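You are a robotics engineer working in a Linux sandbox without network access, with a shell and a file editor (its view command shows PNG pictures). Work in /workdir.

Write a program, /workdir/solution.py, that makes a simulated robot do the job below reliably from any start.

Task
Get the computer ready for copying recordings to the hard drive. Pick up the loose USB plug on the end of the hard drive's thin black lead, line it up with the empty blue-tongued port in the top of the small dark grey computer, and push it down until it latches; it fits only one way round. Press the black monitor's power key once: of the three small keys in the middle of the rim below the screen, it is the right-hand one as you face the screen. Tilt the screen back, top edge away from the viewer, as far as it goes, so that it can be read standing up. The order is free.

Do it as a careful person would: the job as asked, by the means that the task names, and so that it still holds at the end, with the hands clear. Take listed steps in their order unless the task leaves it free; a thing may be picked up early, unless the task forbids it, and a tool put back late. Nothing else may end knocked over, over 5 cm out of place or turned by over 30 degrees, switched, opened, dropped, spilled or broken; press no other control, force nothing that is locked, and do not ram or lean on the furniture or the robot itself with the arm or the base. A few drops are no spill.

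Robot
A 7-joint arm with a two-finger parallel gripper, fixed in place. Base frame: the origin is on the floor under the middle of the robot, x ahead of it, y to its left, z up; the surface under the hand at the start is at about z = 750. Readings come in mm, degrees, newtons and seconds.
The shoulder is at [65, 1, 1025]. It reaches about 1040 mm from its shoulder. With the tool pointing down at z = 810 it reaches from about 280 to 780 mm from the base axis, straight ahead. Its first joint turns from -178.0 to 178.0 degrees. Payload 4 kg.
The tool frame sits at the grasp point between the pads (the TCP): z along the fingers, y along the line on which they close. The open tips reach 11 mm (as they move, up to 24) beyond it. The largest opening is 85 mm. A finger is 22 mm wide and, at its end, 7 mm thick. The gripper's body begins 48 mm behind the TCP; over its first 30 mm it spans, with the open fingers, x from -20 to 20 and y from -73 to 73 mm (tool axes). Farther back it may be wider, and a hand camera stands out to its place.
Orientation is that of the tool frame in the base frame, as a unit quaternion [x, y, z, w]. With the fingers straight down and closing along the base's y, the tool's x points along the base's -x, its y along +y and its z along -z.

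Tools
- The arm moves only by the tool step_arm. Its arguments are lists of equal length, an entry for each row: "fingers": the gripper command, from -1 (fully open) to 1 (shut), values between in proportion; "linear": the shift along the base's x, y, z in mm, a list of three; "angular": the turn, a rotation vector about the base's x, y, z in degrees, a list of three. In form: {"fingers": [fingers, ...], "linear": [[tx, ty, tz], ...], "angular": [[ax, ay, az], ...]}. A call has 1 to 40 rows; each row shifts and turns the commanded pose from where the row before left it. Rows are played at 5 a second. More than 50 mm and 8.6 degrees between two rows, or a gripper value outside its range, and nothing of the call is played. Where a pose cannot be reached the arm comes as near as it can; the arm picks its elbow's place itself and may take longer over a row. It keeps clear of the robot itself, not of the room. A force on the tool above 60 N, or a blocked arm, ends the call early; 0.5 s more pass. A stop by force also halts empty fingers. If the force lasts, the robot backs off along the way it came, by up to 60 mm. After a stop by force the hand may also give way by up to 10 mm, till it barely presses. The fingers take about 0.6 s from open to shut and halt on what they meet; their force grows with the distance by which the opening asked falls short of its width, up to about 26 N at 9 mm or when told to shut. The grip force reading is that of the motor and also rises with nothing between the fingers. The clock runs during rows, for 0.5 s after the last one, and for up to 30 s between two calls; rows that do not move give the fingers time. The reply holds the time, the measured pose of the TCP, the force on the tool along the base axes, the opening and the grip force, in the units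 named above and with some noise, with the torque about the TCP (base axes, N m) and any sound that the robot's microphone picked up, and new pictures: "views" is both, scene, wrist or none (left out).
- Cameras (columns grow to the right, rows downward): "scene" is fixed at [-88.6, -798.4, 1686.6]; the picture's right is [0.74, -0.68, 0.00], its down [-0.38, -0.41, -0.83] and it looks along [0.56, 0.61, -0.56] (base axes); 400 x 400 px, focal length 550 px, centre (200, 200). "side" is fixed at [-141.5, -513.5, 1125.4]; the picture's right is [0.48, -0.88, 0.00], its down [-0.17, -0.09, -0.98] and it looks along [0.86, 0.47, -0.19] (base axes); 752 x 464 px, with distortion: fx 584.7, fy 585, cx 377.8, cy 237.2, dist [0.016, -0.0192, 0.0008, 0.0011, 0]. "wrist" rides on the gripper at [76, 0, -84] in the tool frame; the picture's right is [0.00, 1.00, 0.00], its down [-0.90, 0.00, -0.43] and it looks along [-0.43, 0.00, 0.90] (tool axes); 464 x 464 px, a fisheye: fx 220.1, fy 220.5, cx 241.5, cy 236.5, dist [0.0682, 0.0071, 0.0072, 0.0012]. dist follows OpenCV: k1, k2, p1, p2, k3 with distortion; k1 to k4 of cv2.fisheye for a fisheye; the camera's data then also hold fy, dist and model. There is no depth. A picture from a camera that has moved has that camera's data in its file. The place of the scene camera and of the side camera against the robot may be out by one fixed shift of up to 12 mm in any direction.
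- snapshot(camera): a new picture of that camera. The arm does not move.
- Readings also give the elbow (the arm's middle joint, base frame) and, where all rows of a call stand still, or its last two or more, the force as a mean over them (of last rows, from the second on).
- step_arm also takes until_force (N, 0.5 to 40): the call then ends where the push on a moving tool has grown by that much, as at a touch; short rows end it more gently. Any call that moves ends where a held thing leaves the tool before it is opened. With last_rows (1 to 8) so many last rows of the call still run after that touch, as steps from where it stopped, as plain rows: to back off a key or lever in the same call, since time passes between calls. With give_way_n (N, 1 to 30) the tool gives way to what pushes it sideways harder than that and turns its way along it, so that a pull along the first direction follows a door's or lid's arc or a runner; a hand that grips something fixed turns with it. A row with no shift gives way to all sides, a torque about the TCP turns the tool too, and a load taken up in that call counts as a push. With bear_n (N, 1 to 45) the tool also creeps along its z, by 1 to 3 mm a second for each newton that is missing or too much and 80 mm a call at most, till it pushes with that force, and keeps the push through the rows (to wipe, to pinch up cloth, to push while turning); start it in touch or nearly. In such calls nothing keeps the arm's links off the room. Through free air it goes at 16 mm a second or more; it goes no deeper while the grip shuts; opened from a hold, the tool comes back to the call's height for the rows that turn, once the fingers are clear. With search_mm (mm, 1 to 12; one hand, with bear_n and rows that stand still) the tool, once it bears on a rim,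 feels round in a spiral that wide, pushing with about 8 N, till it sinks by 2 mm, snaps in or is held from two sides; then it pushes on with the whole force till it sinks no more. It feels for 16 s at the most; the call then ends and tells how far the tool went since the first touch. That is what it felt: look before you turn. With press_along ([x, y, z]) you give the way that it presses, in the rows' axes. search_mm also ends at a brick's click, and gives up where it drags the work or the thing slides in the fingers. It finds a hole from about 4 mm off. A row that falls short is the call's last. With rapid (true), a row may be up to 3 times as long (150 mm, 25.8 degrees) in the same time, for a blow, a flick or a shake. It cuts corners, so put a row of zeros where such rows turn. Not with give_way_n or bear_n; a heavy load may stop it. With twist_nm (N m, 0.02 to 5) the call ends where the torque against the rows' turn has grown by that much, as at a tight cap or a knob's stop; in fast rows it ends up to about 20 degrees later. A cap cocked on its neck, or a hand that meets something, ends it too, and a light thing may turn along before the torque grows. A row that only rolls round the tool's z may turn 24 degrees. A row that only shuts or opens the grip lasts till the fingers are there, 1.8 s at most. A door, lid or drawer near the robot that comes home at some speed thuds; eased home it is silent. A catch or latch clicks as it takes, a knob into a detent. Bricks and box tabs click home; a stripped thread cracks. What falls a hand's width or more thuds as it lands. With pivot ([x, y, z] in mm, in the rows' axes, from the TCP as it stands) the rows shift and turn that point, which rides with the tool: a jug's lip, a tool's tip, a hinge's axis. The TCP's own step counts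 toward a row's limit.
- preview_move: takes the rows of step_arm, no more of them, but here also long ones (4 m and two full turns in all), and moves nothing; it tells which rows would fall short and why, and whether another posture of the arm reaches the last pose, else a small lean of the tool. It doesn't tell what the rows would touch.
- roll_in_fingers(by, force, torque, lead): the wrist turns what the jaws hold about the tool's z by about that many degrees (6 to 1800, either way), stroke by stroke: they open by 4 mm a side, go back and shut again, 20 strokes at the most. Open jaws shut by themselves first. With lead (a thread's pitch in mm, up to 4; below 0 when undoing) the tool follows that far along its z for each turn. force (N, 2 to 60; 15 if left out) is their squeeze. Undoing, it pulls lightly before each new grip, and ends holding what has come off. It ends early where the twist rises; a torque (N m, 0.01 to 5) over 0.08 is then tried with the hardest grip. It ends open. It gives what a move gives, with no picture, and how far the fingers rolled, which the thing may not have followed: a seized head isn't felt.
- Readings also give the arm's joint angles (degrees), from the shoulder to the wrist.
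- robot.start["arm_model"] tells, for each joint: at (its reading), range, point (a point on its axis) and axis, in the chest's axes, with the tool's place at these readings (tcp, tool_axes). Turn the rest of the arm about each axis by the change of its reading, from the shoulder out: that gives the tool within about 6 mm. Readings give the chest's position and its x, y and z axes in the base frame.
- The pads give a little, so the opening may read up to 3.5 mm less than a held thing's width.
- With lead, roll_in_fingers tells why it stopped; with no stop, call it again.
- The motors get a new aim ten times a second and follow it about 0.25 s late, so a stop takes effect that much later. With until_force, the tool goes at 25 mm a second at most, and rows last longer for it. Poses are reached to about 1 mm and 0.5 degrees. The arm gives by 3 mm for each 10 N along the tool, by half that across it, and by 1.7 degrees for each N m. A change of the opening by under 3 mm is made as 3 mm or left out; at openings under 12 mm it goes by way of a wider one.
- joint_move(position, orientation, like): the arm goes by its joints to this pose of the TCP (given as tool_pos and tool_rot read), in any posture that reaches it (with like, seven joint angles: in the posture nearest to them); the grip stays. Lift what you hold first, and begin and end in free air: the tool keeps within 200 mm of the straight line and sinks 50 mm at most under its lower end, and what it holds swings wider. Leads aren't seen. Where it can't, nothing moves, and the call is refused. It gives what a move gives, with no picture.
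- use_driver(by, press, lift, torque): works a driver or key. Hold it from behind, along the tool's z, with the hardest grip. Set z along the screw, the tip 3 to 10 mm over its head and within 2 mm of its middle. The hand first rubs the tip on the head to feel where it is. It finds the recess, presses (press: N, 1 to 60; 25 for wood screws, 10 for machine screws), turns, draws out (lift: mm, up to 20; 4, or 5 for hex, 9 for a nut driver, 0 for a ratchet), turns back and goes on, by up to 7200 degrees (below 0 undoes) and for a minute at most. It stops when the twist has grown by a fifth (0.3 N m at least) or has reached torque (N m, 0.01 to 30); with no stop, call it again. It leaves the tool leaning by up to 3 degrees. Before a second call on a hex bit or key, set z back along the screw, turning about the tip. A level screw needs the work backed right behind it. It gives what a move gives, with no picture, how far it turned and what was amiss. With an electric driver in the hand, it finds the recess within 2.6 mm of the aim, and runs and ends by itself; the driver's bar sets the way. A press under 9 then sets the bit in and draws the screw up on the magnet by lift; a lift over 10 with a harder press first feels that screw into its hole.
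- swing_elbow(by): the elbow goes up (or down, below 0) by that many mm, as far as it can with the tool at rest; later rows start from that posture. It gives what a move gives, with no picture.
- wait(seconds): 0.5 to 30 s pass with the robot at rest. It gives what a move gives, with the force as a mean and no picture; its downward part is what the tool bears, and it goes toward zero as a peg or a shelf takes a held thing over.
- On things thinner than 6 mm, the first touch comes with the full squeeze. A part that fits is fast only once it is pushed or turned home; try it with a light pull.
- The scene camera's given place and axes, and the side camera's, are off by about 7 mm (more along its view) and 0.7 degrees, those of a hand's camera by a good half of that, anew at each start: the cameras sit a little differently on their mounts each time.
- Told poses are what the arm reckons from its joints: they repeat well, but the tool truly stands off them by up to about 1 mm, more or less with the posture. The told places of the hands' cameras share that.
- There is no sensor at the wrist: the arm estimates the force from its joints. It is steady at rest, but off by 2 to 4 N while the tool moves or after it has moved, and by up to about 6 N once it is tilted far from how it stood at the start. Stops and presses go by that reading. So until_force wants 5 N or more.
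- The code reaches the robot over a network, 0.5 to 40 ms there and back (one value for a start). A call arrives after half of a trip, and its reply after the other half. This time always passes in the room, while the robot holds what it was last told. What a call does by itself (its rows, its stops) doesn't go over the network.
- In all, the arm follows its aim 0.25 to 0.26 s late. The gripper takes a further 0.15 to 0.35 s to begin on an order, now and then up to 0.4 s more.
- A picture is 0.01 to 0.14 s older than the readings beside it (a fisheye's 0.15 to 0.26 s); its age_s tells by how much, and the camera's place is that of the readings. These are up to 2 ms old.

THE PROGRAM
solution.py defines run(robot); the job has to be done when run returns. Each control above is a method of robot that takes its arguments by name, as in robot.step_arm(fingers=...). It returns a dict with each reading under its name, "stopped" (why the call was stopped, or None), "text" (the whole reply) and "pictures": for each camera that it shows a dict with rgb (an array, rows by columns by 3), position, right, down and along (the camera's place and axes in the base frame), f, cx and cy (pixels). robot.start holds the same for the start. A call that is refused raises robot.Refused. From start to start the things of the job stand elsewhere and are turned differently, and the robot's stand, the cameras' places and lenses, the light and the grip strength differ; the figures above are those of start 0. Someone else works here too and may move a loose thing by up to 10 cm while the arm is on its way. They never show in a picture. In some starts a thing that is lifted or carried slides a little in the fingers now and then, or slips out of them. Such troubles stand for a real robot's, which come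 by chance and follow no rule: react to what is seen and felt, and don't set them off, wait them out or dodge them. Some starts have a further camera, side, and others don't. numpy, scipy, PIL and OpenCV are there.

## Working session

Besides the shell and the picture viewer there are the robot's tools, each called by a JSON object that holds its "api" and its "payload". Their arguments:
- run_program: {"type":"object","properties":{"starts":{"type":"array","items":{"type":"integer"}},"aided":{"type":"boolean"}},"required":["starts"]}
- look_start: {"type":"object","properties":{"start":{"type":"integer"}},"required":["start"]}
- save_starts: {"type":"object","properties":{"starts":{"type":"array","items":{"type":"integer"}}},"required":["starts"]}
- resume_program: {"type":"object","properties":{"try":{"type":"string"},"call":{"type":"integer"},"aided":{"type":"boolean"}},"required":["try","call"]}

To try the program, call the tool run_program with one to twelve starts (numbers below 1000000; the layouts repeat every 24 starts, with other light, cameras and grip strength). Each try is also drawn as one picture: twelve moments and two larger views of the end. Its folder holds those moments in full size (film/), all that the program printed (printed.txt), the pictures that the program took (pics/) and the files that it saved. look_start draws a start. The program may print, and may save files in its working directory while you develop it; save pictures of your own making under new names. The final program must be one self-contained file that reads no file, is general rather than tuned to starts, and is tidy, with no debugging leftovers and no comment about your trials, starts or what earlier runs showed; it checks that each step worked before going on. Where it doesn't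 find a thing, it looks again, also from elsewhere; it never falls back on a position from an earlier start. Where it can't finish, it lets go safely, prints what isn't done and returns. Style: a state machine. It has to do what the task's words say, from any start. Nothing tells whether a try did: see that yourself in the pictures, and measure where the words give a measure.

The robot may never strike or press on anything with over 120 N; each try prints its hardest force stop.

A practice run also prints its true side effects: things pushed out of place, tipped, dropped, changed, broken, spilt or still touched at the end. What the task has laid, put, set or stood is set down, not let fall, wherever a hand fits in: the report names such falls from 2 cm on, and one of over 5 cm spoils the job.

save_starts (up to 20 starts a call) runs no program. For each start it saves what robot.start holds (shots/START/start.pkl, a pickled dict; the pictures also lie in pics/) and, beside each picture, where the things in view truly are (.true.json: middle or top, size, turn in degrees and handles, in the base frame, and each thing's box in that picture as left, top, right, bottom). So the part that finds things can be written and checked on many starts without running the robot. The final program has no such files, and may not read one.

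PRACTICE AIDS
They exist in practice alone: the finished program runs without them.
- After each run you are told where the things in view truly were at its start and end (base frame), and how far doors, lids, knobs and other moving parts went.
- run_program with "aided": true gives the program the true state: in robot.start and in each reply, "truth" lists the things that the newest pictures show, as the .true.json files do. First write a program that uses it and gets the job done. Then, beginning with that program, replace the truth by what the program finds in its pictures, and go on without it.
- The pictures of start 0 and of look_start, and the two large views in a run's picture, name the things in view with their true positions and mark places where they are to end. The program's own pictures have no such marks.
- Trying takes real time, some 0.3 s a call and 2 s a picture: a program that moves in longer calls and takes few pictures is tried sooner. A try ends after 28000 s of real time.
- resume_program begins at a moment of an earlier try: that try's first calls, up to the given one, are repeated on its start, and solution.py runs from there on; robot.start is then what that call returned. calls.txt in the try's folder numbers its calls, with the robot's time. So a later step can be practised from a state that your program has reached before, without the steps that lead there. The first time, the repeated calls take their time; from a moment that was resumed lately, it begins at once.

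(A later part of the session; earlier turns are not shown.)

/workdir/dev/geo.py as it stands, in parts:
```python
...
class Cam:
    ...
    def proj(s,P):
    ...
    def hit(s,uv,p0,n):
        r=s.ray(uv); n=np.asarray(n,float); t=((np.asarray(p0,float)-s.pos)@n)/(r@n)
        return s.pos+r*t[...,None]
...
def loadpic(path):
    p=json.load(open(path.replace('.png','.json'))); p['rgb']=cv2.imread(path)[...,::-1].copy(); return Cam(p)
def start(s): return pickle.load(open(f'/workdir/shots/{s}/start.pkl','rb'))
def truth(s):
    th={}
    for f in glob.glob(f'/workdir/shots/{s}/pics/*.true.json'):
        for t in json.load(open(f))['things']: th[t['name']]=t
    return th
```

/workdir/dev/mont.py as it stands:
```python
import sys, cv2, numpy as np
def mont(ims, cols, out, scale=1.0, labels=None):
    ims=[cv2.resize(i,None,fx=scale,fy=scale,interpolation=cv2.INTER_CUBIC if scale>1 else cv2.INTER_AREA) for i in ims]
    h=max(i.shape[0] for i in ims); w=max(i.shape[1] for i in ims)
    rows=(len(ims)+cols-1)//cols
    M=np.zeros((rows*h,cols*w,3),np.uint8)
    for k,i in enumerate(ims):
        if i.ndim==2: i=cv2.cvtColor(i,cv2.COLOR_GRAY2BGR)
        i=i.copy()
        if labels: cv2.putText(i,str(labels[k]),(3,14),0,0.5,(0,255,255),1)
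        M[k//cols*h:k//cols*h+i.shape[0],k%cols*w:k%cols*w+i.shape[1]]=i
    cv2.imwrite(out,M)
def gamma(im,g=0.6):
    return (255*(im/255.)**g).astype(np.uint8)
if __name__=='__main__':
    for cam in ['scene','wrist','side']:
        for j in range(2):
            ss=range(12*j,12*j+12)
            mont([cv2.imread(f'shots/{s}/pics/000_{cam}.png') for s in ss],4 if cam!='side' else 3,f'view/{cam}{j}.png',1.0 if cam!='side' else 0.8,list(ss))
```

{"api": "run_program", "payload": {"starts": [0,17,23], "aided": true}}

```text
start 0: the program ran to its end; ended at 37 s after 15 calls; force stops 0; side effects: none; picture: runs/004_start0/film.png
truly, at the start (base frame, mm): hard drive plug middle [442.0, -159.0, 757.0], turned 33.0 degrees; small computer middle [878.0, 175.0, 815.0], turned 172.0 degrees; monitor power key middle [621.0, -348.0, 820.0], slid to -0.0 (shut 0.0, open 1.0); monitor screen middle [636.0, -334.0, 962.0], turned to 0.0 degrees (shut -15.0, open 4.0)
truly, at the end (base frame, mm): hard drive plug middle [442.0, -159.0, 757.0], turned 33.0 degrees; small computer middle [878.0, 175.0, 815.0], turned 172.0 degrees; monitor power key middle [621.0, -348.0, 820.0], slid to -0.0 (shut 0.0, open 1.0); monitor screen middle [636.0, -334.0, 962.0], turned to 0.0 degrees (shut -15.0, open 4.0); monitor brighter key middle [610.0, -330.0, 820.0], slid to -0.0 (shut 0.0, open 1.0); monitor dimmer key middle [599.0, -312.0, 820.0], slid to -0.0 (shut 0.0, open 1.0); tuner power button middle [500.0, -312.0, 795.0], slid to -0.0 (shut 0.0, open 1.0); tuner display middle [516.0, -295.0, 800.0], turned to -0.0 degrees (shut -150.0, open 150.0); mahogany ukulele a string middle [396.0, -581.0, 818.0], slid to 0.0 (shut 0.0, open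 3.0); mahogany ukulele e string middle [386.0, -576.0, 818.0], slid to 0.0 (shut 0.0, open 3.0); mahogany ukulele g string tuning peg middle [445.0, -349.0, 776.0], turned to -0.0 degrees (shut 0.0, open 360.0); mahogany ukulele c string middle [376.0, -571.0, 818.0], slid to 0.0 (shut 0.0, open 3.0); nail clipper lever middle [437.0, -393.0, 768.0], turned to -0.0 degrees (shut 0.0, open 28.0); mahogany ukulele g string middle [366.0, -566.0, 818.0], slid to 0.0 (shut 0.0, open 3.0); clip tuner middle [513.0, -304.0, 774.0], turned -26.0 degrees; monitor middle [660.0, -320.0, 844.0], turned -59.0 degrees
truly, parts that move: monitor power key slides from 0 (shut) to 1 (open) mm: -0 at the start, -0 to -0 on the way, -0 at the end; monitor screen turns from -15 (shut) to 4 (open) degrees: 0 at the start, 0 to 0 on the way, 0 at the end; spruce ukulele e string tuning peg turns from 0 (shut) to 360 (open) degrees: 0 at the start, 0 to 0 on the way, 0 at the end; spruce ukulele a string tuning peg turns from 0 (shut) to 360 (open) degrees: 0 at the start, 0 to 0 on the way, 0 at the end; capo lever turns from 0 (shut) to -24 (open) degrees: 0 at the start, 0 to 0 on the way, 0 at the end; computer power button slides from 0 (shut) to 2 (open) mm: -0 at the start, -0 to -0 on the way, -0 at the end; spruce ukulele g string tuning peg turns from 0 (shut) to 360 (open) degrees: -0 at the start, -0 to -0 on the way, -0 at the end; tuner display turns from -150 (shut) to 150 (open) degrees: -0 at the start, -0 to -0 on the way, -0 at the end
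0e-04] 0.229
 t 19.3 [907.7, 241.8, 935.2] F [-0.7, 0.7, -0.9] T [0.13, 0.16, 0.13] o 85.2 0.1 q [41.1, 64.2, 40.1, 57.7, 10.1, 15.6, -54.2] el [351.0, 245.2, 1204.1] 
    err [0.2 0.3 0.2] [0.1 0.2 0.1]
   mount [ 75.94   0.58 -84.37] [-4.306e-01 -4.000e-04  9.025e-01] [-1.9e-03  1.0e+00 -4.0e-04] 0.243
 t 21.4 [821.2, 212.5, 1040.5] F [0.5, -2.1, -1.4] T [0.5, 0.19, 0.35] o 85.2 0.1 q [10.5, 38.8, -9.2, 73.0, 16.6, 19.0, -12.6] el [320.2, 42.0, 1353.0] 
    err [ 0.  -0.7  0.5] [-0.  -0.  -0.1]
 t 25.3 [462.3, -9.1, 1007.0] F [-2.7, 0.9, 0.3] T [0.02, -0.02, 0.12] o 85.2 0.0 q [-12.4, 9.1, -12.5, 105.3, 2.4, 55.9, -1.4] el [123.0, -19.1, 1440.0] 
    err [-0.6  0.   0. ] [ 0.   0.1 -0.1]
   mount [ 75.63   0.15 -83.47] [-4.310e-01 -7.000e-04  9.024e-01] [-6.e-04  1.e+00  5.e-04] 0.222
 t 27.0 [412.5, -88.1, 887.2] F [-2.0, -0.2, 0.5] T [0.09, -0.21, 0.19] o 85.2 0.0 q [-20.3, 20.1, -7.8, 115.5, 3.9, 44.5, 9.8] el [193.0, -55.1, 1420.2] 
    err [0.1 0.7 0.2] [-0.1 -0.1 -0. ]
   mount [ 75.67   0.31 -83.55] [-0.4308 -0.0011  0.9025] [-4.0e-04  1.0e+00  1.1e-03] 0.238
 t 28.3 [412.0, -88.9, 1006.7] F [0.0, 1.4, 1.3] T [-0.16, 0.16, 0.04] o 85.2 0.1 q [-21.2, 10.2, -8.1, 102.9, 1.6, 66.8, 12.3] el [126.9, -32.0, 1439.1] 
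    err [-0.4 -0.1 -0.3] [-0.1 -0.2 -0. ]
 t 31.3 [452.4, -467.0, 1019.6] F [0.6, 1.1, -0.1] T [0.06, 0.31, 0.13] o 0.0 20.8 q [-89.6, 56.2, -41.4, 56.8, -21.6, 79.6, 97.7] el [55.0, -347.0, 1263.0] 
    err [ 0.1  0.3 -0.4] [ 0.   0.3 -0. ]
   mount [ 7.626e+01 -1.000e-02 -8.440e+01] [-0.4312 -0.0013  0.9022] [-1.000e-04  9.999e-01  1.200e-03] 0.22
 t 33.0 [529.5, -421.2, 890.4] F [-0.1, -1.6, -1.3] T [0.51, 0.14, 0.24] o 0.0 21.2 q [-85.8, 67.1, -43.1, 68.5, -24.1, 59.8, 108.0] el [80.9, -385.0, 1193.0] 
    err [-0.2  0.2  0.4] [ 0.   0.  -0.1]
   mount [ 76.34  -0.36 -84.38] [-4.313e-01 -1.000e-04  9.023e-01] [2.e-04 1.e+00 2.e-04] 0.237
 t 34.4 [585.9, -388.0, 855.0] F [-1.1, -2.2, -1.0] T [0.51, 0.03, 0.18] o 0.0 21.3 q [-80.0, 70.4, -43.4, 69.4, -24.8, 52.5, 108.5] el [122.0, -390.1, 1170.0] 
    err [0.3 0.3 0. ] [-0.1  0.1  0.4]
   mount [ 76.05  -0.   -84.53] [-4.299e-01 -2.000e-04  9.028e-01] [-8.e-04  1.e+00 -1.e-04] 0.221
 t 36.7 [512.0, -431.9, 1120.7] F [0.8, 0.4, -0.6] T [0.24, 0.22, 0.01] o 0.0 21.3 q [-89.8, 55.9, -50.4, 56.9, -31.1, 77.5, 94.1] el [53.1, -346.1, 1265.2] 
    err [-0.5 -0.3  0.7] [-0.1 -0.1 -0.2]
   mount [ 7.592e+01 -1.000e-02 -8.420e+01] [-4.305e-01  6.000e-04  9.026e-01] [-0.0015  1.     -0.0014] 0.237

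start 17: the program ran to its end; ended at 35 s after 15 calls; force stops 0; side effects: none; picture: runs/004_start17/film.png
truly, at the start (base frame, mm): hard drive plug middle [442.0, -159.0, 757.0], turned 33.0 degrees; small computer middle [898.0, 94.0, 815.0], turned -74.0 degrees; monitor screen middle [636.0, -334.0, 962.0], turned to 0.0 degrees (shut -15.0, open 4.0); hard drive lead middle [540.0, -27.0, 753.0]; tuner display middle [516.0, -295.0, 800.0], turned to -0.0 degrees (shut -150.0, open 150.0); pliers handle middle [433.0, -278.0, 758.0], turned to -0.0 degrees (shut 0.0, open 62.0); clip tuner middle [513.0, -304.0, 774.0], turned -26.0 degrees; side cutting pliers middle [352.0, -279.0, 757.0], turned -90.0 degrees; mahogany ukulele c string tuning peg middle [460.0, -318.0, 768.0], turned to -0.0 degrees (shut 0.0, open 360.0); tuner clip lever middle [510.0, -309.0, 761.0], turned to -3.3 degrees (shut -3.0, open 20.0); mahogany ukulele g string tuning peg middle [445.0, -349.0, 776.0], turned to -0.0 degrees (shut 0.0, open 360.0); external hard drive middle [690.0, -25.0, 758.0], turned -90.0 degrees; monitor middle [660.0, -320.0, 844.0], turned -59.0 degrees; mahogany ukulele e string tuning peg middle [536.0, -355.0, 767.0], turned to -0.0 degrees (shut 0.0, open 360.0); mahogany ukulele a string tuning peg middle [521.0, -386.0, 776.0], turned to -0.0 degrees (shut 0.0, open 360.0)
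truly, at the end (base frame, mm): hard drive plug middle [442.0, -159.0, 757.0], turned 33.0 degrees; small computer middle [898.0, 94.0, 815.0], turned -74.0 degrees; monitor screen middle [636.0, -334.0, 962.0], turned to 0.0 degrees (shut -15.0, open 4.0); tuner display middle [516.0, -295.0, 800.0], turned to -0.0 degrees (shut -150.0, open 150.0); mahogany ukulele a string middle [396.0, -581.0, 818.0], slid to 0.0 (shut 0.0, open 3.0); mahogany ukulele e string middle [386.0, -576.0, 818.0], slid to 0.0 (shut 0.0, open 3.0); mahogany ukulele g string tuning peg middle [445.0, -349.0, 776.0], turned to -0.0 degrees (shut 0.0, open 360.0); mahogany ukulele c string middle [376.0, -571.0, 818.0], slid to 0.0 (shut 0.0, open 3.0); nail clipper lever middle [437.0, -393.0, 768.0], turned to -0.0 degrees (shut 0.0, open 28.0); mahogany ukulele g string middle [366.0, -566.0, 818.0], slid to 0.0 (shut 0.0, open 3.0); monitor middle [660.0, -320.0, 844.0], turned -59.0 degrees; clip tuner middle [513.0, -304.0, 774.0], turned -26.0 degrees; mahogany ukulele c string tuning peg middle [460.0, -318.0, 768.0], turned to -0.0 degrees (shut 0.0, open 360.0); nail clipper middle [436.0, -387.0, 756.0], turned -80.0 degrees; red-dot string sleeve middle [440.0, -453.0, 752.0], its own corners [[434.0, -401.0, 752.0], [387.0, -466.0, 752.0], [446.0, -506.0, 752.0], [493.0, -439.0, 752.0]], 100% lying open; string packet flap middle [407.0, -382.0, 756.0], turned to 0.0 degrees (shut 0.0, open 88.0)
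truly, parts that move: monitor screen turns from -15 (shut) to 4 (open) degrees: 0 at the start, 0 to 0 on the way, 0 at the end; tuner display turns from -150 (shut) to 150 (open) degrees: -0 at the start, -0 to -0 on the way, -0 at the end; pliers handle turns from 0 (shut) to 62 (open) degrees: -0 at the start, -0 to -0 on the way, -0 at the end; mahogany ukulele c string tuning peg turns from 0 (shut) to 360 (open) degrees: -0 at the start, -0 to -0 on the way, -0 at the end; tuner clip lever turns from -3 (shut) to 20 (open) degrees: -3.3 at the start, -3.3 to -3.3 on the way, -3.3 at the end; mahogany ukulele g string tuning peg turns from 0 (shut) to 360 (open) degrees: -0 at the start, -0 to -0 on the way, -0 at the end; mahogany ukulele e string tuning peg turns from 0 (shut) to 360 (open) degrees: -0 at the start, -0 to -0 on the way, -0 at the end; mahogany ukulele a string tuning peg turns from 0 (shut) to 360 (open) degrees: -0 at the start, -0 to -0 on the way, -0 at the end
1.e-04  1.e+00 -3.e-04] 0.232
 t 19.4 [812.6, 99.9, 935.7] F [-1.3, 4.5, -2.2] T [-0.4, -0.54, -0.58] o 85.2 0.1 q [1.5, 43.9, -2.1, 95.7, 29.9, -21.6, -20.4] el [351.8, 2.0, 1328.0] 
    err [-0.2 -0.9  0.7] [ 0.3 -0.2 -0.1]
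   mount [ 77.45  -0.63 -83.82] [-0.4315 -0.      0.9021] [1.8e-03 1.0e+00 9.0e-04] 0.246
 t 20.9 [723.0, 90.5, 1039.8] F [-1.8, 2.8, 0.1] T [-0.34, -0.28, -0.3] o 85.2 0.0 q [1.7, 24.0, -8.3, 99.3, 26.6, 7.4, -24.6] el [229.8, -0.0, 1409.9] 
    err [-0.4  0.4 -0.2] [-0.1 -0.1  0.1]
 t 23.4 [463.1, -9.0, 1007.6] F [-0.2, 0.2, 1.5] T [-0.06, 0.01, 0.01] o 85.2 0.1 q [-22.2, 10.0, -24.1, 104.8, 5.1, 56.2, -3.8] el [123.1, -32.2, 1440.1] 
    err [0.2 0.1 0.6] [0.1 0.1 0.1]
   mount [ 77.54  -0.86 -84.56] [-0.4298  0.0018  0.9029] [ 0.0012  1.     -0.0015] 0.217
 t 25.2 [412.8, -89.6, 885.5] F [-0.8, -1.2, 1.7] T [0.27, 0.05, 0.04] o 85.2 0.1 q [-30.8, 21.7, -21.2, 115.2, 11.0, 44.8, 2.5] el [189.2, -84.1, 1417.0] 
    err [ 0.4 -0.8 -1.5] [-0.1 -0.1 -0.1]
   mount [ 77.36  -0.85 -84.65] [-4.306e-01 -8.000e-04  9.025e-01] [-4.e-04  1.e+00  6.e-04] 0.232
 t 26.5 [411.7, -88.9, 1008.5] F [0.8, 0.4, 0.3] T [-0.05, 0.21, -0.04] o 85.2 0.1 q [-33.3, 11.1, -22.7, 102.4, 4.7, 67.1, 8.7] el [122.0, -48.1, 1438.0] 
    err [-0.7 -0.1  1.5] [-0.1 -0.3 -0.2]
 t 29.6 [453.2, -467.2, 1019.0] F [-2.0, 1.6, -0.8] T [-0.18, -0.48, -0.43] o 0.0 35.3 q [-92.0, 58.7, -50.0, 56.5, -14.1, 78.3, 93.8] el [40.0, -356.9, 1247.1] 
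    err [ 0.9  0.1 -1. ] [-0.2  0.2  0.2]
   mount [ 77.72  -0.3  -83.54] [-0.4318 -0.0017  0.9019] [-1.0e-04  1.0e+00  1.8e-03] 0.238
 t 31.3 [530.2, -420.5, 889.6] F [-2.1, 2.4, -0.4] T [-0.25, -0.41, -0.59] o 0.0 35.2 q [-88.1, 69.8, -50.5, 68.2, -15.6, 58.2, 102.6] el [65.1, -393.0, 1174.1] 
    err [ 0.5  0.9 -0.4] [0.  0.2 0. ]
   mount [ 77.42  -0.25 -83.94] [-4.314e-01 -7.000e-04  9.022e-01] [-7.e-04  1.e+00  5.e-04] 0.219
 t 32.7 [585.0, -388.5, 855.7] F [-1.8, 2.5, 0.1] T [-0.12, -0.38, -0.49] o 0.0 35.3 q [-82.4, 72.9, -50.4, 69.6, -16.1, 50.6, 102.7] el [104.9, -398.1, 1152.8] 
    err [-0.6 -0.2  0.7] [0.  0.2 0. ]
   mount [ 77.33  -0.5  -83.7 ] [-4.315e-01 -8.000e-04  9.021e-01] [-7.e-04  1.e+00  6.e-04] 0.232
 t 35.0 [512.3, -431.6, 1120.5] F [-0.7, 2.8, -1.2] T [-0.15, -0.41, -0.43] o 0.0 35.6 q [-91.8, 58.7, -58.5, 56.6, -23.8, 75.7, 90.3] el [40.8, -356.0, 1247.9] 
    err [-0.2  0.   0.5] [ 0.  -0.2 -0.1]
   mount [ 77.21  -0.66 -83.77] [-4.314e-01 -2.000e-04  9.022e-01] [-1.0000e-04  1.0001e+00  2.0000e-04] 0.216

start 23: the program ran to its end; ended at 32 s after 15 calls; force stops 0; side effects: none; picture: runs/004_start23/film.png
truly, at the start (base frame, mm): hard drive plug middle [200.0, -495.0, 757.0], turned -12.0 degrees; small computer middle [688.0, -568.0, 815.0], turned -141.0 degrees; monitor power key middle [193.0, -756.0, 820.0], slid to -0.0 (shut 0.0, open 1.0); monitor screen middle [214.0, -757.0, 962.0], turned to 0.0 degrees (shut -15.0, open 4.0); side cutting pliers middle [52.0, -517.0, 757.0], turned -135.0 degrees; long white string offcut middle [-20.0, -534.0, 754.0]; pliers handle middle [110.0, -574.0, 758.0], turned to -0.0 degrees (shut 0.0, open 62.0); tuner power button middle [133.0, -645.0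, 795.0], slid to -0.0 (shut 0.0, open 1.0); mahogany ukulele g string tuning peg middle [68.0, -632.0, 776.0], turned to -0.0 degrees (shut 0.0, open 360.0); tuner display middle [157.0, -644.0, 800.0], turned to -0.0 degrees (shut -150.0, open 150.0); mahogany ukulele c string tuning peg middle [101.0, -621.0, 768.0], turned to -0.0 degrees (shut 0.0, open 360.0); torn plain string sleeve middle [-86.0, -577.0, 752.0], its own corners [[-97.0, -516.0, 752.0], [-148.0, -583.0, 752.0], [-93.0, -644.0, 752.0], [-15.0, -570.0, 752.0]], 100% lying open; string packet flap middle [18.0, -629.0, 756.0], turned to 0.0 degrees (shut 0.0, open 88.0); clip tuner middle [148.0, -648.0, 774.0], turned -71.0 degrees; opened string packet middle [-34.0, -623.0, 755.0], turned -97.0 degrees; nail clipper lever middle [31.0, -658.0, 768.0], turned to -0.0 degrees (shut 0.0, open 28.0)
truly, at the end (base frame, mm): hard drive plug middle [200.0, -495.0, 757.0], turned -12.0 degrees; small computer middle [688.0, -568.0, 815.0], turned -141.0 degrees; monitor power key middle [193.0, -756.0, 820.0], slid to -0.0 (shut 0.0, open 1.0); monitor screen middle [214.0, -757.0, 962.0], turned to 0.0 degrees (shut -15.0, open 4.0); monitor brighter key middle [198.0, -735.0, 820.0], slid to -0.0 (shut 0.0, open 1.0); monitor dimmer key middle [204.0, -715.0, 820.0], slid to -0.0 (shut 0.0, open 1.0); mahogany ukulele a string tuning peg middle [95.0, -712.0, 776.0], turned to -0.0 degrees (shut 0.0, open 360.0); tuner power button middle [133.0, -645.0, 795.0], slid to -0.0 (shut 0.0, open 1.0); tuner display middle [157.0, -644.0, 800.0], turned to -0.0 degrees (shut -150.0, open 150.0); mahogany ukulele e string tuning peg middle [128.0, -701.0, 767.0], turned to -0.0 degrees (shut 0.0,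 open 360.0); mahogany ukulele g string tuning peg middle [68.0, -632.0, 776.0], turned to -0.0 degrees (shut 0.0, open 360.0); nail clipper lever middle [31.0, -658.0, 768.0], turned to -0.0 degrees (shut 0.0, open 28.0); monitor middle [241.0, -764.0, 844.0], turned -104.0 degrees; clip tuner middle [148.0, -648.0, 774.0], turned -71.0 degrees; mahogany ukulele c string tuning peg middle [101.0, -621.0, 768.0], turned to -0.0 degrees (shut 0.0, open 360.0); mahogany ukulele c string middle [-138.0, -740.0, 818.0], slid to 0.0 (shut 0.0, open 3.0)
truly, parts that move: monitor power key slides from 0 (shut) to 1 (open) mm: -0 at the start, -0 to -0 on the way, -0 at the end; monitor screen turns from -15 (shut) to 4 (open) degrees: 0 at the start, 0 to 0 on the way, 0 at the end; pliers handle turns from 0 (shut) to 62 (open) degrees: -0 at the start, -0 to -0 on the way, -0 at the end; tuner power button slides from 0 (shut) to 1 (open) mm: -0 at the start, -0 to -0 on the way, -0 at the end; mahogany ukulele g string tuning peg turns from 0 (shut) to 360 (open) degrees: -0 at the start, -0 to -0 on the way, -0 at the end; tuner display turns from -150 (shut) to 150 (open) degrees: -0 at the start, -0 to -0 on the way, -0 at the end; mahogany ukulele c string tuning peg turns from 0 (shut) to 360 (open) degrees: -0 at the start, -0 to -0 on the way, -0 at the end; string packet flap turns from 0 (shut) to 88 (open) degrees: 0 at the start, 0 to 0 on the way, 0 at the end
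2  0.0024  0.9024] [-1.0e-04  1.0e+00 -2.6e-03] 0.202
 t 16.2 [661.5, -487.5, 935.2] F [2.7, -0.2, 1.4] T [0.11, 0.39, -0.2] o 85.0 0.1 q [-13.1, 48.9, 33.6, 92.2, 4.5, -12.8, -32.6] el [370.0, -77.9, 1298.1] 
    err [ 0.5 -0.6  0.2] [0.1 0.2 0.1]
   mount [ 76.58   0.8  -84.75] [-4.308e-01  3.000e-04  9.024e-01] [-5.0000e-04  1.0001e+00 -7.0000e-04] 0.209
 t 17.8 [589.8, -431.4, 1039.8] F [2.1, -0.6, 1.6] T [0.08, 0.39, -0.04] o 85.0 0.1 q [-43.1, 25.5, -5.9, 96.6, 22.1, 8.4, -20.8] el [188.0, -128.1, 1405.0] 
    err [ 0.1  0.2 -0.2] [-0.3  0.1 -0.4]
 t 20.1 [321.4, -403.4, 1007.4] F [2.7, -0.1, 2.4] T [0.1, 0.35, -0.11] o 85.0 0.0 q [-74.2, 20.2, -21.1, 91.5, 5.9, 59.8, 7.1] el [93.9, -139.0, 1420.1] 
    err [0.5 0.6 0.4] [ 0.3 -0.3  0.4]
   mount [ 76.45   0.84 -84.51] [-0.4304  0.0012  0.9025] [-0.0029  1.     -0.0028] 0.225
 t 21.8 [228.4, -424.7, 886.4] F [3.7, -0.5, 0.7] T [0.09, 0.4, -0.08] o 85.0 0.0 q [-78.7, 30.9, -15.3, 98.0, 10.3, 52.3, 13.6] el [97.1, -212.0, 1386.9] 
    err [-0.4 -0.2 -0.6] [-0.2  0.2 -0.1]
   mount [ 76.49   0.65 -84.62] [-0.4298  0.0012  0.9029] [-0.0021  1.     -0.0023] 0.225
 t 23.1 [229.5, -424.6, 1008.5] F [2.4, -0.3, 1.3] T [0.1, 0.32, -0.05] o 85.0 0.2 q [-80.1, 23.4, -17.5, 85.3, 7.3, 72.6, 16.2] el [83.0, -164.0, 1411.9] 
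    err [ 0.7 -0.1  1.5] [-0.1  0.1 -0.2]
 t 26.2 [-2.2, -710.4, 1017.2] F [2.1, -0.1, 1.9] T [0.08, 0.49, -0.15] o 0.0 16.9 q [-115.5, 75.7, -34.8, 2.3, -20.2, 104.6, 85.0] el [-120.8, -364.0, 1132.0] 
    err [ 7.9 10.5 -2.8] [ 0.8  1.9 -0.8]
   mount [ 76.2    0.4  -85.28] [-0.4294  0.001   0.9032] [-4.0e-04  1.0e+00 -1.2e-03] 0.209
 t 28.2 [76.9, -743.0, 890.1] F [1.1, -0.1, 0.8] T [0.1, 0.31, -0.03] o 0.0 17.6 q [-115.6, 81.0, -36.2, 23.5, -24.6, 82.8, 97.2] el [-125.0, -371.1, 1094.1] 
    err [-0.2  0.4  0.1] [ 0.1 -0.3 -0.1]
   mount [ 76.71   0.58 -85.23] [-0.4303  0.001   0.9027] [-0.      1.     -0.0012] 0.23
 t 29.5 [140.6, -759.1, 855.0] F [1.3, 1.1, 3.0] T [0.0, 0.45, -0.11] o 0.0 17.0 q [-111.0, 83.0, -36.2, 25.9, -25.2, 75.6, 97.7] el [-95.1, -387.1, 1080.1] 
    err [0.6 0.5 0. ] [ 0.2 -0.4  0. ]
   mount [ 76.57   0.38 -85.19] [-0.4316  0.0031  0.902 ] [ 9.0e-04  1.0e+00 -2.9e-03] 0.219
 t 31.5 [73.1, -740.7, 1072.4] F [2.7, 0.1, 1.3] T [0.23, 0.26, -0.19] o 0.0 17.5 q [-112.2, 76.9, -39.9, 2.6, -29.5, 99.1, 82.1] el [-101.2, -376.0, 1124.1] 
    err [ 15.4  -2.3 -47.6] [ 0.2  2.2 -0.5]
   mount [ 76.69   0.22 -85.32] [-0.4312  0.0022  0.9023] [ 0.0012  1.0001 -0.0019] 0.214
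```

```bash
cd /workdir; cat > dev/pm.py <<'E'
import sys,glob; sys.path.insert(0,'/workdir/dev')
from mont import *
# usage: pm.py run cam first last [cols] [scale]
run,cam,a,b=sys.argv[1],sys.argv[2],int(sys.argv[3]),int(sys.argv[4])
cols=int(sys.argv[5]) if len(sys.argv)>5 else 4; sc=float(sys.argv[6]) if len(sys.argv)>6 else 1
f=sorted(glob.glob(f'/workdir/runs/{run}/pics/*{cam}.png'))[a:b]
mont([gamma(cv2.imread(x),0.7) for x in f],cols,'/workdir/view/a.png',sc,[x.split('/')[-1][:-4] for x in f])
E
python3 dev/pm.py 004_start17 wrist 1 13 4 0.9; head -22 runs/004_start17/printed.txt | cut -c1-200
```

```text
 t 1.8 [452.1, -82.7, 1239.8] F [-1.0, -1.3, 1.6] T [0.17, -0.1, -0.13] o 85.2 0.1 q [10.6, 16.0, 36.9, 53.9, -10.4, 112.8, -158.9] el [179.1, 15.8, 1428.0] 
    err [-0.5  0.  -0.2] [0. 0. 0.]
   mount [ 76.3   0.9 -84.4] [-4.303e-01  1.000e-04  9.026e-01] [5.e-04 1.e+00 1.e-04] 0.24
jm t 10.5 [386.1, -195.5, 1240.5] F [-0.1, 1.3, -0.4] T [-0.22, 0.02, 0.0] o 85.2 0.0 q [-36.6, -7.5, -4.0, 82.9, -1.4, 79.4, 1.4] el [12.0, 29.1, 1441.9] 
time: 10.5
tool_pos: [386.1, -195.5, 1240.5]
tool_rot: [0.94, -0.261, 0.21, 0.057]
contact_force: [-0.1, 1.3, -0.4]
ft_torque: [-0.22, 0.02, 0.0]
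opening: 85.2
finger_force: 0.0
joint angles: [-36.6, -7.5, -4.0, 82.9, -1.4, 79.4, 1.4]
elbow: [12.0, 29.1, 1441.9]
chest position: [-0.2, -0.0, 1024.8]
chest axes: [[1.0, 0.0, 0.0], [0.0, 1.0, 0.0], [0.0, 0.0, 1.0]]
 t 11.5 [386.1, -195.5, 1240.5] F [-0.2, 1.3, -0.4] T [-0.23, 0.01, 0.01] o 85.2 0.1 q [-36.6, -7.5, -4.1, 82.9, -1.3, 79.5, 1.3] el [12.0, 29.1, 1441.9] 
    err [0. 0. 0.] [0. 0. 0.]
   mount [ 76.97  -0.88 -84.39] [-4.315e-01 -2.000e-04  9.022e-01] [1.3e-03 1.0e+00 9.0e-04] 0.217
 t 13.8 [539.8, -7.6, 1219.3] F [-1.0, 0.6, 0.6] T [-0.05, -0.1, -0.11] o 85.2 0.1 q [-21.4, -1.0, -19.7, 86.0, -0.6, 60.0, 0.8] el [48.9, -2.0, 1445.0] 
    err [-0.1  0.1 -0.7] [-0.3 -0.  -0. ]
   mount [ 77.28  -0.44 -84.32] [-0.4307 -0.0014  0.9026] [2.0e-04 1.0e+00 1.7e-03] 0.234
 t 15.8 [603.4, 137.3, 1150.5] F [-1.1, 1.1, -2.6] T [-0.1, -0.48, -0.22] o 85.2 0.0 q [-10.3, 6.4, -27.0, 97.8, 6.7, 31.8, -5.4] el [102.0, -14.0, 1443.0] 
```

View /workdir/view/a.png

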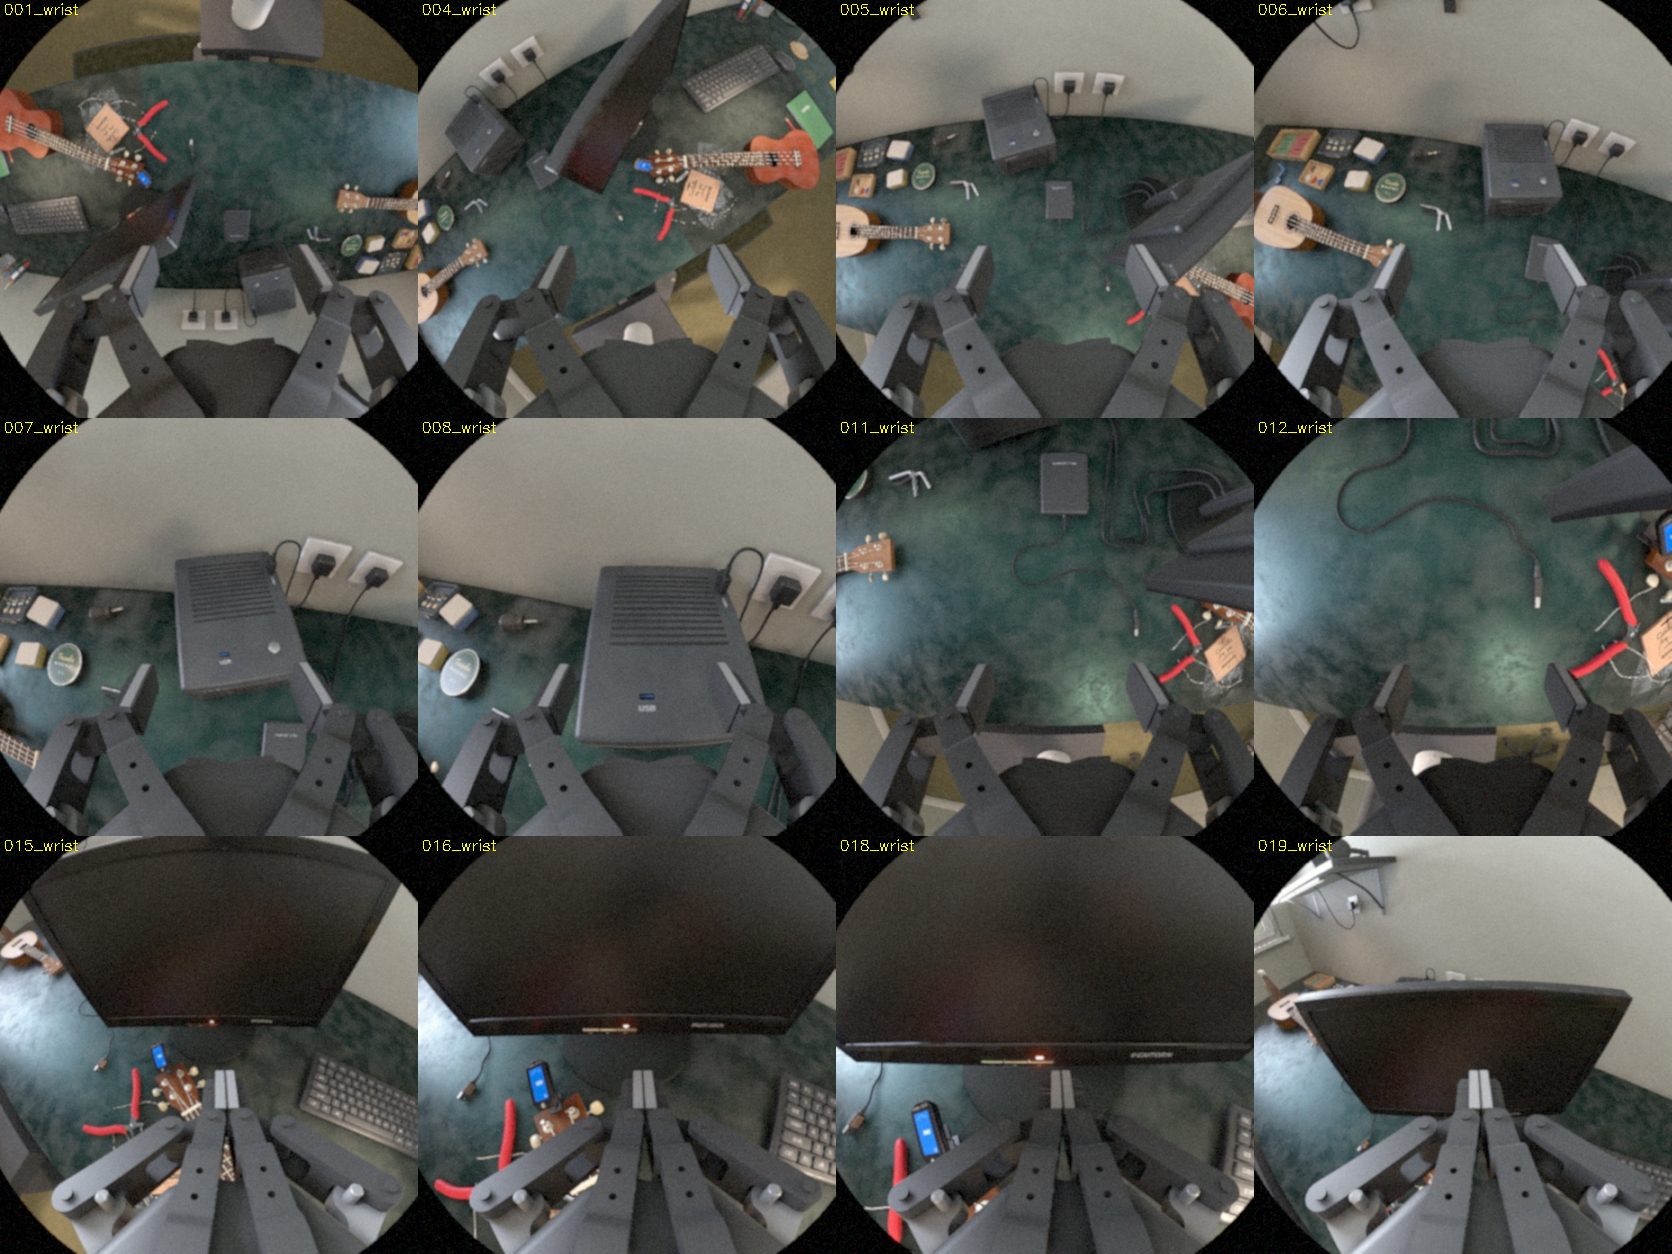

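```bash
cd /workdir; cat > dev/cal.py <<'E'
import sys,glob,time; sys.path.insert(0,'/workdir/dev')
from geo import *; from mont import *
from scipy.optimize import least_squares
UP=np.array([0,0,1.])
def corrected(c,x):
    d=Cam(c.p); d.pos=c.pos+c.R@x[:3]; d.R=c.R@Rot.from_rotvec(np.radians(x[3:6])).as_matrix(); return d
def free_mask(c):
    v,u=np.mgrid[:464,:464]; u=u-c.cx; v=v-c.cy
    m=(np.hypot(u,v)<250)&((v<15)|((abs(u)<55)&(v<100)))
    return m.astype(np.uint8)
def plan(c,o,size,res):
    u=(np.arange(int(size/res))+0.5)*res-size/2
    P=o+np.stack(np.broadcast_arrays(u[None,:],u[:,None],0*u[:,None]),-1)
    m=c.proj(P).astype(np.float32)
    im=cv2.remap(c.rgb.astype(np.float32),m[...,0],m[...,1],cv2.INTER_CUBIC)
    ok=cv2.remap(free_mask(c),m[...,0],m[...,1],cv2.INTER_NEAREST)>0
    d=P-c.pos; ok&=-d[...,2]/np.linalg.norm(d,axis=-1)>0.6
    s=cv2.GaussianBlur(im,(0,0),2)
    desk=(s[...,1]>s[...,0]*1.02)
    g=np.log(np.maximum(im.mean(2),0)+15)
    g=cv2.GaussianBlur(g,(0,0),1.0)-cv2.GaussianBlur(g,(0,0),5)
    return np.clip(g,-0.12,0.12),ok,desk,P
def matches(cams,x,o,size=900,res=2.,h=16,S=8):
    cc=[corrected(c,x) for c in cams]; pl=[plan(c,o,size,res) for c in cc]; out=[]
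    n=pl[0][0].shape[0]
    for i in range(len(cc)):
        for j in range(i+1,len(cc)):
            a,b=pl[i],pl[j]; A=[];B=[]
            for y in range(h+S,n-h-S,h):
                for u in range(h+S,n-h-S,h):
                    w=np.s_[y-h:y+h+1,u-h:u+h+1]
                    if not(a[1][w].all() and b[1][w].all()) or a[2][w].mean()<0.8 or b[2][w].mean()<0.8: continue
                    r=cv2.matchTemplate(b[0][y-h-S:y+h+S+1,u-h-S:u+h+S+1],a[0][w],cv2.TM_CCOEFF_NORMED)
                    _,v,_,(px,py)=cv2.minMaxLoc(r)
                    if v<0.6 or not(0<px<2*S and 0<py<2*S): continue
                    dx=0.5*(r[py,px-1]-r[py,px+1])/(r[py,px-1]-2*v+r[py,px+1]); dy=0.5*(r[py-1,px]-r[py+1,px])/(r[py-1,px]-2*v+r[py+1,px])
                    A.append(a[3][y,u]); B.append(a[3][y,u]+res*np.array([px+dx-S,py+dy-S,0]))
            if A:
                out.append((i,j,(np.array(A)-cc[i].pos)@cc[i].R,(np.array(B)-cc[j].pos)@cc[j].R))
    return out
def resid(x,cams,M,zs=2.):
    cc=[corrected(c,x) for c in cams]; r=[]
    for i,j,a,b in M:
        P=[]
        for c,v in((cc[i],a),(cc[j],b)):
            v=v@c.R.T; P.append(c.pos+v*((750+x[6]-c.pos[2])/v[:,2])[:,None])
        sc=(np.linalg.norm(a,axis=1)+np.linalg.norm(b,axis=1))/1000
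        r.append(((P[0]-P[1])[:,:2]/sc[:,None]).ravel())
    return np.concatenate(r+[x[:3]/30,x[3:6]/3,[x[6]/zs]])
def calib(cams,o,zs=2.,verbose=False):
    x=np.zeros(7)
    for it,S in enumerate((10,4,3)):
        M=matches(cams,x,o,S=S)
        x=least_squares(resid,x,args=(cams,M,zs),loss='cauchy',f_scale=(3,1,.7)[it]).x
        r=resid(x,cams,M)
        if verbose: print(x.round(2),len(r)//2,np.median(abs(r)).round(2))
    return x,M
if __name__=='__main__':
    for run,s in(('004_start0',0),('004_start17',17),('004_start23',23)):
        f=sorted(glob.glob(f'runs/{run}/pics/*wrist.png')); cams=[loadpic(p) for p in f]
        o=np.array(truth(s)['hard drive plug']['centre'],float); o[2]=750
        for sel in([1,2,3,4],[1,2,3,4,7,8],[2,3,4,7,8],[1,2,3,4,5,7,8]):
            for zs in (100,0.05):
                t=time.time(); x,M=calib([cams[i] for i in sel],o,zs); r=resid(x,[cams[i] for i in sel],M)
                print(s,sel,x.round(2),len(r)//2,np.median(abs(r)).round(2),round(time.time()-t,1))
E
python3 dev/cal.py
```

```text
0 [1, 2, 3, 4] [ 1.66  1.37 -9.   -0.29  0.22 -0.24 -1.84] 413 0.4 1.0
0 [1, 2, 3, 4] [  1.58   1.67 -10.07  -0.29   0.23  -0.26  -0.  ] 414 0.41 0.9
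0 [1, 2, 3, 4, 7, 8] [ -0.56   4.15 -13.    -0.14   0.42  -0.36   4.24] 978 0.49 1.8
0 [1, 2, 3, 4, 7, 8] [ -0.56   4.1  -12.97  -0.14   0.42  -0.36   4.18] 978 0.49 1.8
0 [2, 3, 4, 7, 8] [ -1.71   4.8  -13.55  -0.12   0.42  -0.46   5.98] 519 0.52 1.2
0 [2, 3, 4, 7, 8] [ -1.68   4.65 -13.53  -0.12   0.42  -0.46   5.79] 520 0.51 1.2
0 [1, 2, 3, 4, 5, 7, 8] [ -0.56   4.15 -13.    -0.14   0.42  -0.36   4.24] 978 0.49 1.9
0 [1, 2, 3, 4, 5, 7, 8] [ -0.56   4.1  -12.97  -0.14   0.42  -0.36   4.18] 978 0.49 1.8
17 [1, 2, 3, 4] [-11.37   6.89  -2.29   0.45   0.08  -0.09   8.67] 31 0.3 0.8
17 [1, 2, 3, 4] [-2.91  1.07  1.71  0.11 -0.16  0.43  0.  ] 173 0.66 0.8
17 [1, 2, 3, 4, 7, 8] [-4.7   2.92 -1.36  0.22  0.03  0.37  2.44] 535 0.83 1.7
17 [1, 2, 3, 4, 7, 8] [-4.69  1.08  0.13  0.09  0.03  0.37  0.  ] 541 0.84 1.6
17 [2, 3, 4, 7, 8] [-4.63 -2.01  0.35 -0.   -0.07  0.27 -1.99] 329 0.9 1.1
17 [2, 3, 4, 7, 8] [-4.84 -0.56 -0.64  0.09 -0.04  0.28 -0.  ] 320 0.86 1.1
17 [1, 2, 3, 4, 5, 7, 8] [-4.7   2.92 -1.36  0.22  0.03  0.37  2.44] 535 0.83 1.7
17 [1, 2, 3, 4, 5, 7, 8] [-4.69  1.08  0.13  0.09  0.03  0.37  0.  ] 541 0.84 1.7
23 [1, 2, 3, 4] [ 5.25 -4.99 -0.64 -0.43  0.1   0.15  0.13] 468 0.34 0.9
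23 [1, 2, 3, 4] [ 5.25 -5.04 -0.58 -0.43  0.1   0.15  0.  ] 467 0.35 1.0
23 [1, 2, 3, 4, 7, 8] [ 3.94 -3.92 -2.06 -0.37  0.24  0.14  1.87] 971 0.38 1.8
23 [1, 2, 3, 4, 7, 8] [ 3.95 -4.01 -2.01 -0.38  0.24  0.14  1.76] 973 0.39 1.8
23 [2, 3, 4, 7, 8] [ 7.59 -8.21 -3.79 -0.32 -0.01  0.02  0.18] 557 0.41 1.2
23 [2, 3, 4, 7, 8] [ 7.64 -8.35 -3.7  -0.33 -0.02  0.03  0.  ] 556 0.41 1.2
23 [1, 2, 3, 4, 5, 7, 8] [ 4.04 -4.41 -1.84 -0.4   0.22  0.12  1.35] 1005 0.39 1.9
23 [1, 2, 3, 4, 5, 7, 8] [ 4.09 -4.61 -1.69 -0.41  0.22  0.13  1.16] 1010 0.4 2.0
```

```bash
cd /workdir; python3 - <<'E'
import sys; sys.path.insert(0,'/workdir/dev')
from geo import *
print({(start(s)['pictures']['wrist']['f'],start(s)['pictures']['wrist']['cx'],start(s)['pictures']['wrist']['cy'],tuple(start(s)['pictures']['wrist']['dist'])) for s in range(24)})
E
cat > dev/cal2.py <<'E'
from cal import *
def corr2(c,x,e=None):
    d=corrected(c,x); d.fx=c.fx*(1+x[7]/100); d.fy=c.fy*(1+x[7]/100+x[11]/100); d.cx=c.cx+x[8]; d.cy=c.cy+x[9]; d.dist=c.dist+np.array([x[10]/100,0,0,0])
    if e is not None: d.pos=d.pos+e[:3]; d.R=Rot.from_rotvec(np.radians(e[3:])).as_matrix()@d.R
    return d
def res2(x,cams,M,sig,pv):
    cc=[corr2(c,x,x[14+6*k:20+6*k] if pv else None) for k,c in enumerate(cams)]; r=[]
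    n=np.array([np.radians(x[12]),np.radians(x[13]),1])
    for i,j,a,b,sc in M:
        P=[cc[i].hit(a,[450,0,750+x[6]],n),cc[j].hit(b,[450,0,750+x[6]],n)]
        r.append(((P[0]-P[1])[:,:2]/sc[:,None]).ravel())
    r=np.concatenate(r); 
    r=np.sign(r)*np.sqrt(np.log1p((r/.7)**2))*.7/.5
    return np.r_[r,x/sig]
if __name__=='__main__':
  np.set_printoptions(suppress=True,linewidth=200)
  for run,s in(('004_start0',0),('004_start17',17),('004_start23',23)):
    f=sorted(glob.glob(f'runs/{run}/pics/*wrist.png')); cams=[loadpic(p) for p in f]
    o=np.array(truth(s)['hard drive plug']['centre'],float); o[2]=750
    cams=[cams[i] for i in (0,1,2,3,4,7,8)]
    x0,M=calib(cams,o,100)
    def px(c,v): return c.proj(c.pos+v@c.R.T)
    M=[(i,j,px(cams[i],a),px(cams[j],b),(np.linalg.norm(a,axis=1)+np.linalg.norm(b,axis=1))/1000) for i,j,a,b in M]
    for nm,sg,pv in(('base',[10,10,10,1,1,1,10,.01,.01,.01,.01,.01,.001,.001],0),('tilt',[10,10,10,1,1,1,10,.01,.01,.01,.01,.01,1,1],0),('intr',[10,10,10,1,1,1,10,3,5,5,3,1,.001,.001],0),('pv',[10,10,10,1,1,1,1,.01,.01,.01,.01,.01,.001,.001],1),('intr+pv',[10,10,10,1,1,1,1,3,5,5,3,1,.001,.001],1)):
        sig=np.array(sg+([.4,.4,.4,.05,.05,.05]*len(cams) if pv else []))
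        sol=least_squares(res2,np.zeros(len(sig)),args=(cams,M,sig,pv),x_scale=sig,max_nfev=25)
        print(s,nm,sol.x[:14].round(2),round(sol.cost),np.median(abs(sol.fun[:-len(sig)])*.5).round(2))
        if nm=='intr+pv': print(sol.x[14:].reshape(-1,6).round(2))
E
python3 dev/cal2.py
```

```text
{(220.1, 241.5, 236.5, (np.float64(0.0682), np.float64(0.0071), np.float64(0.0072), np.float64(0.0012)))}
0 base [ -0.55   4.26 -13.07  -0.13   0.42  -0.35   4.2    0.02  -0.     0.    -0.    -0.02  -0.     0.  ] 1779 0.36
0 tilt [ -0.52   4.07 -12.95  -0.15   0.42  -0.36   3.89   0.02  -0.     0.    -0.01  -0.02  -0.23   0.43] 1650 0.35
0 intr [ -0.19   4.86 -13.66  -0.59   0.16  -0.46   4.13   0.31  -0.85   1.99  -0.13  -0.38   0.     0.  ] 1652 0.35
0 pv [  1.15   3.51 -11.65  -0.19   0.22  -0.33   2.03   0.    -0.    -0.    -0.    -0.01  -0.     0.  ] 1354 0.27
0 intr+pv [  0.58   3.7  -12.37  -0.31   0.07  -0.42   2.56   0.38  -0.85   0.5   -0.13  -0.36  -0.     0.  ] 1323 0.26
[[ 0.09 -0.15  0.25  0.05  0.08 -0.03]
 [-0.24  0.19  0.39  0.04  0.05 -0.04]
 [-0.18 -0.35 -0.62  0.04 -0.02 -0.08]
 [-0.46  0.02 -0.63 -0.06 -0.03  0.07]
 [-0.07 -0.21  0.19 -0.03  0.01 -0.  ]
 [ 0.43  0.49  0.09  0.03  0.07  0.09]
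 [ 0.44 -0.   -0.08  0.07  0.06 -0.03]]
17 base [-4.23 -0.2   1.12  0.   -0.02  0.36 -0.98  0.01 -0.   -0.   -0.01  0.01 -0.    0.  ] 2103 0.62
17 tilt [-4.24  0.47  0.21  0.04 -0.01  0.36 -0.04  0.01 -0.   -0.   -0.01  0.01 -0.45  0.85] 2026 0.63
17 intr [-4.32  0.01  0.2  -0.18 -0.28  0.36 -0.42  0.26 -1.05  0.75 -0.53  0.09 -0.    0.  ] 2057 0.62
17 pv [-2.64  2.99  0.1   0.24 -0.2   0.22  2.65  0.   -0.    0.   -0.   -0.01 -0.    0.  ] 1909 0.59
17 intr+pv [-2.42  5.16  0.65 -0.04 -0.41  0.08  3.43  0.33 -0.89  1.89 -0.04 -0.95 -0.    0.  ] 1856 0.57
[[-0.33 -0.37 -0.07  0.05  0.14 -0.01]
 [ 0.54  0.35 -0.44  0.    0.01 -0.06]
 [-0.42 -0.47  0.5   0.04 -0.03 -0.12]
 [-0.24  0.14 -0.38 -0.03  0.03  0.06]
 [-0.44 -0.23 -0.01 -0.02  0.06 -0.04]
 [ 0.02 -0.09 -0.11 -0.05  0.06  0.08]
 [ 0.86  0.67 -0.05  0.11  0.01  0.07]]
23 base [ 3.79 -3.49 -2.27 -0.34  0.25  0.13  2.09  0.02 -0.01  0.01 -0.   -0.04  0.    0.  ] 1500 0.31
23 tilt [ 3.73 -2.66 -2.83 -0.29  0.27  0.11  0.12  0.01 -0.    0.   -0.02 -0.02  0.09  0.39] 1347 0.29
23 intr [ 3.55 -2.23 -3.13 -0.65  0.04  0.05  3.35  0.2  -0.95  1.53 -0.34 -0.19  0.    0.  ] 1344 0.29
23 pv [ 4.25 -3.04 -0.51 -0.37  0.19  0.19  1.61  0.   -0.    0.   -0.   -0.03 -0.    0.  ] 1198 0.25
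23 intr+pv [ 3.4  -2.12 -1.7  -0.52  0.    0.07  2.67  0.21 -1.11  0.85 -0.18 -0.12 -0.    0.  ] 1142 0.24
[[-0.45 -0.35  0.5   0.2   0.03 -0.06]
 [-0.2   0.53  0.46  0.06  0.05 -0.02]
 [ 0.06  0.22 -0.09  0.01 -0.03 -0.02]
 [ 0.04  0.59 -0.82  0.01  0.01  0.04]
 [-0.14 -0.77 -0.72  0.01  0.04  0.01]
 [ 0.17 -0.37  0.31  0.09 -0.08  0.08]
 [ 0.51  0.14 -0.07  0.07 -0.05  0.01]]
```

```bash
cd /workdir; python3 - <<'E'
import sys,glob; sys.path.insert(0,'/workdir/dev')
from mont import *; from geo import *
ims=[]
for run in('004_start0','004_start23'):
    f=sorted(glob.glob(f'runs/{run}/pics/*wrist.png'))
    a=np.mean([gamma(cv2.imread(x),0.6).astype(float) for x in f[:9]],0)
    ims.append(cv2.resize(np.clip((a[250:464,20:450]-30)*1.9,0,255).astype(np.uint8),None,fx=2,fy=2,interpolation=cv2.INTER_CUBIC))
    a=np.mean([gamma(cv2.imread(x),0.6).astype(float) for x in f[9:]],0)
    ims.append(cv2.resize(np.clip((a[250:464,20:450]-30)*1.9,0,255).astype(np.uint8),None,fx=2,fy=2,interpolation=cv2.INTER_CUBIC))
mont(ims,2,'view/a.png')
E
```

```text
(no output)
```

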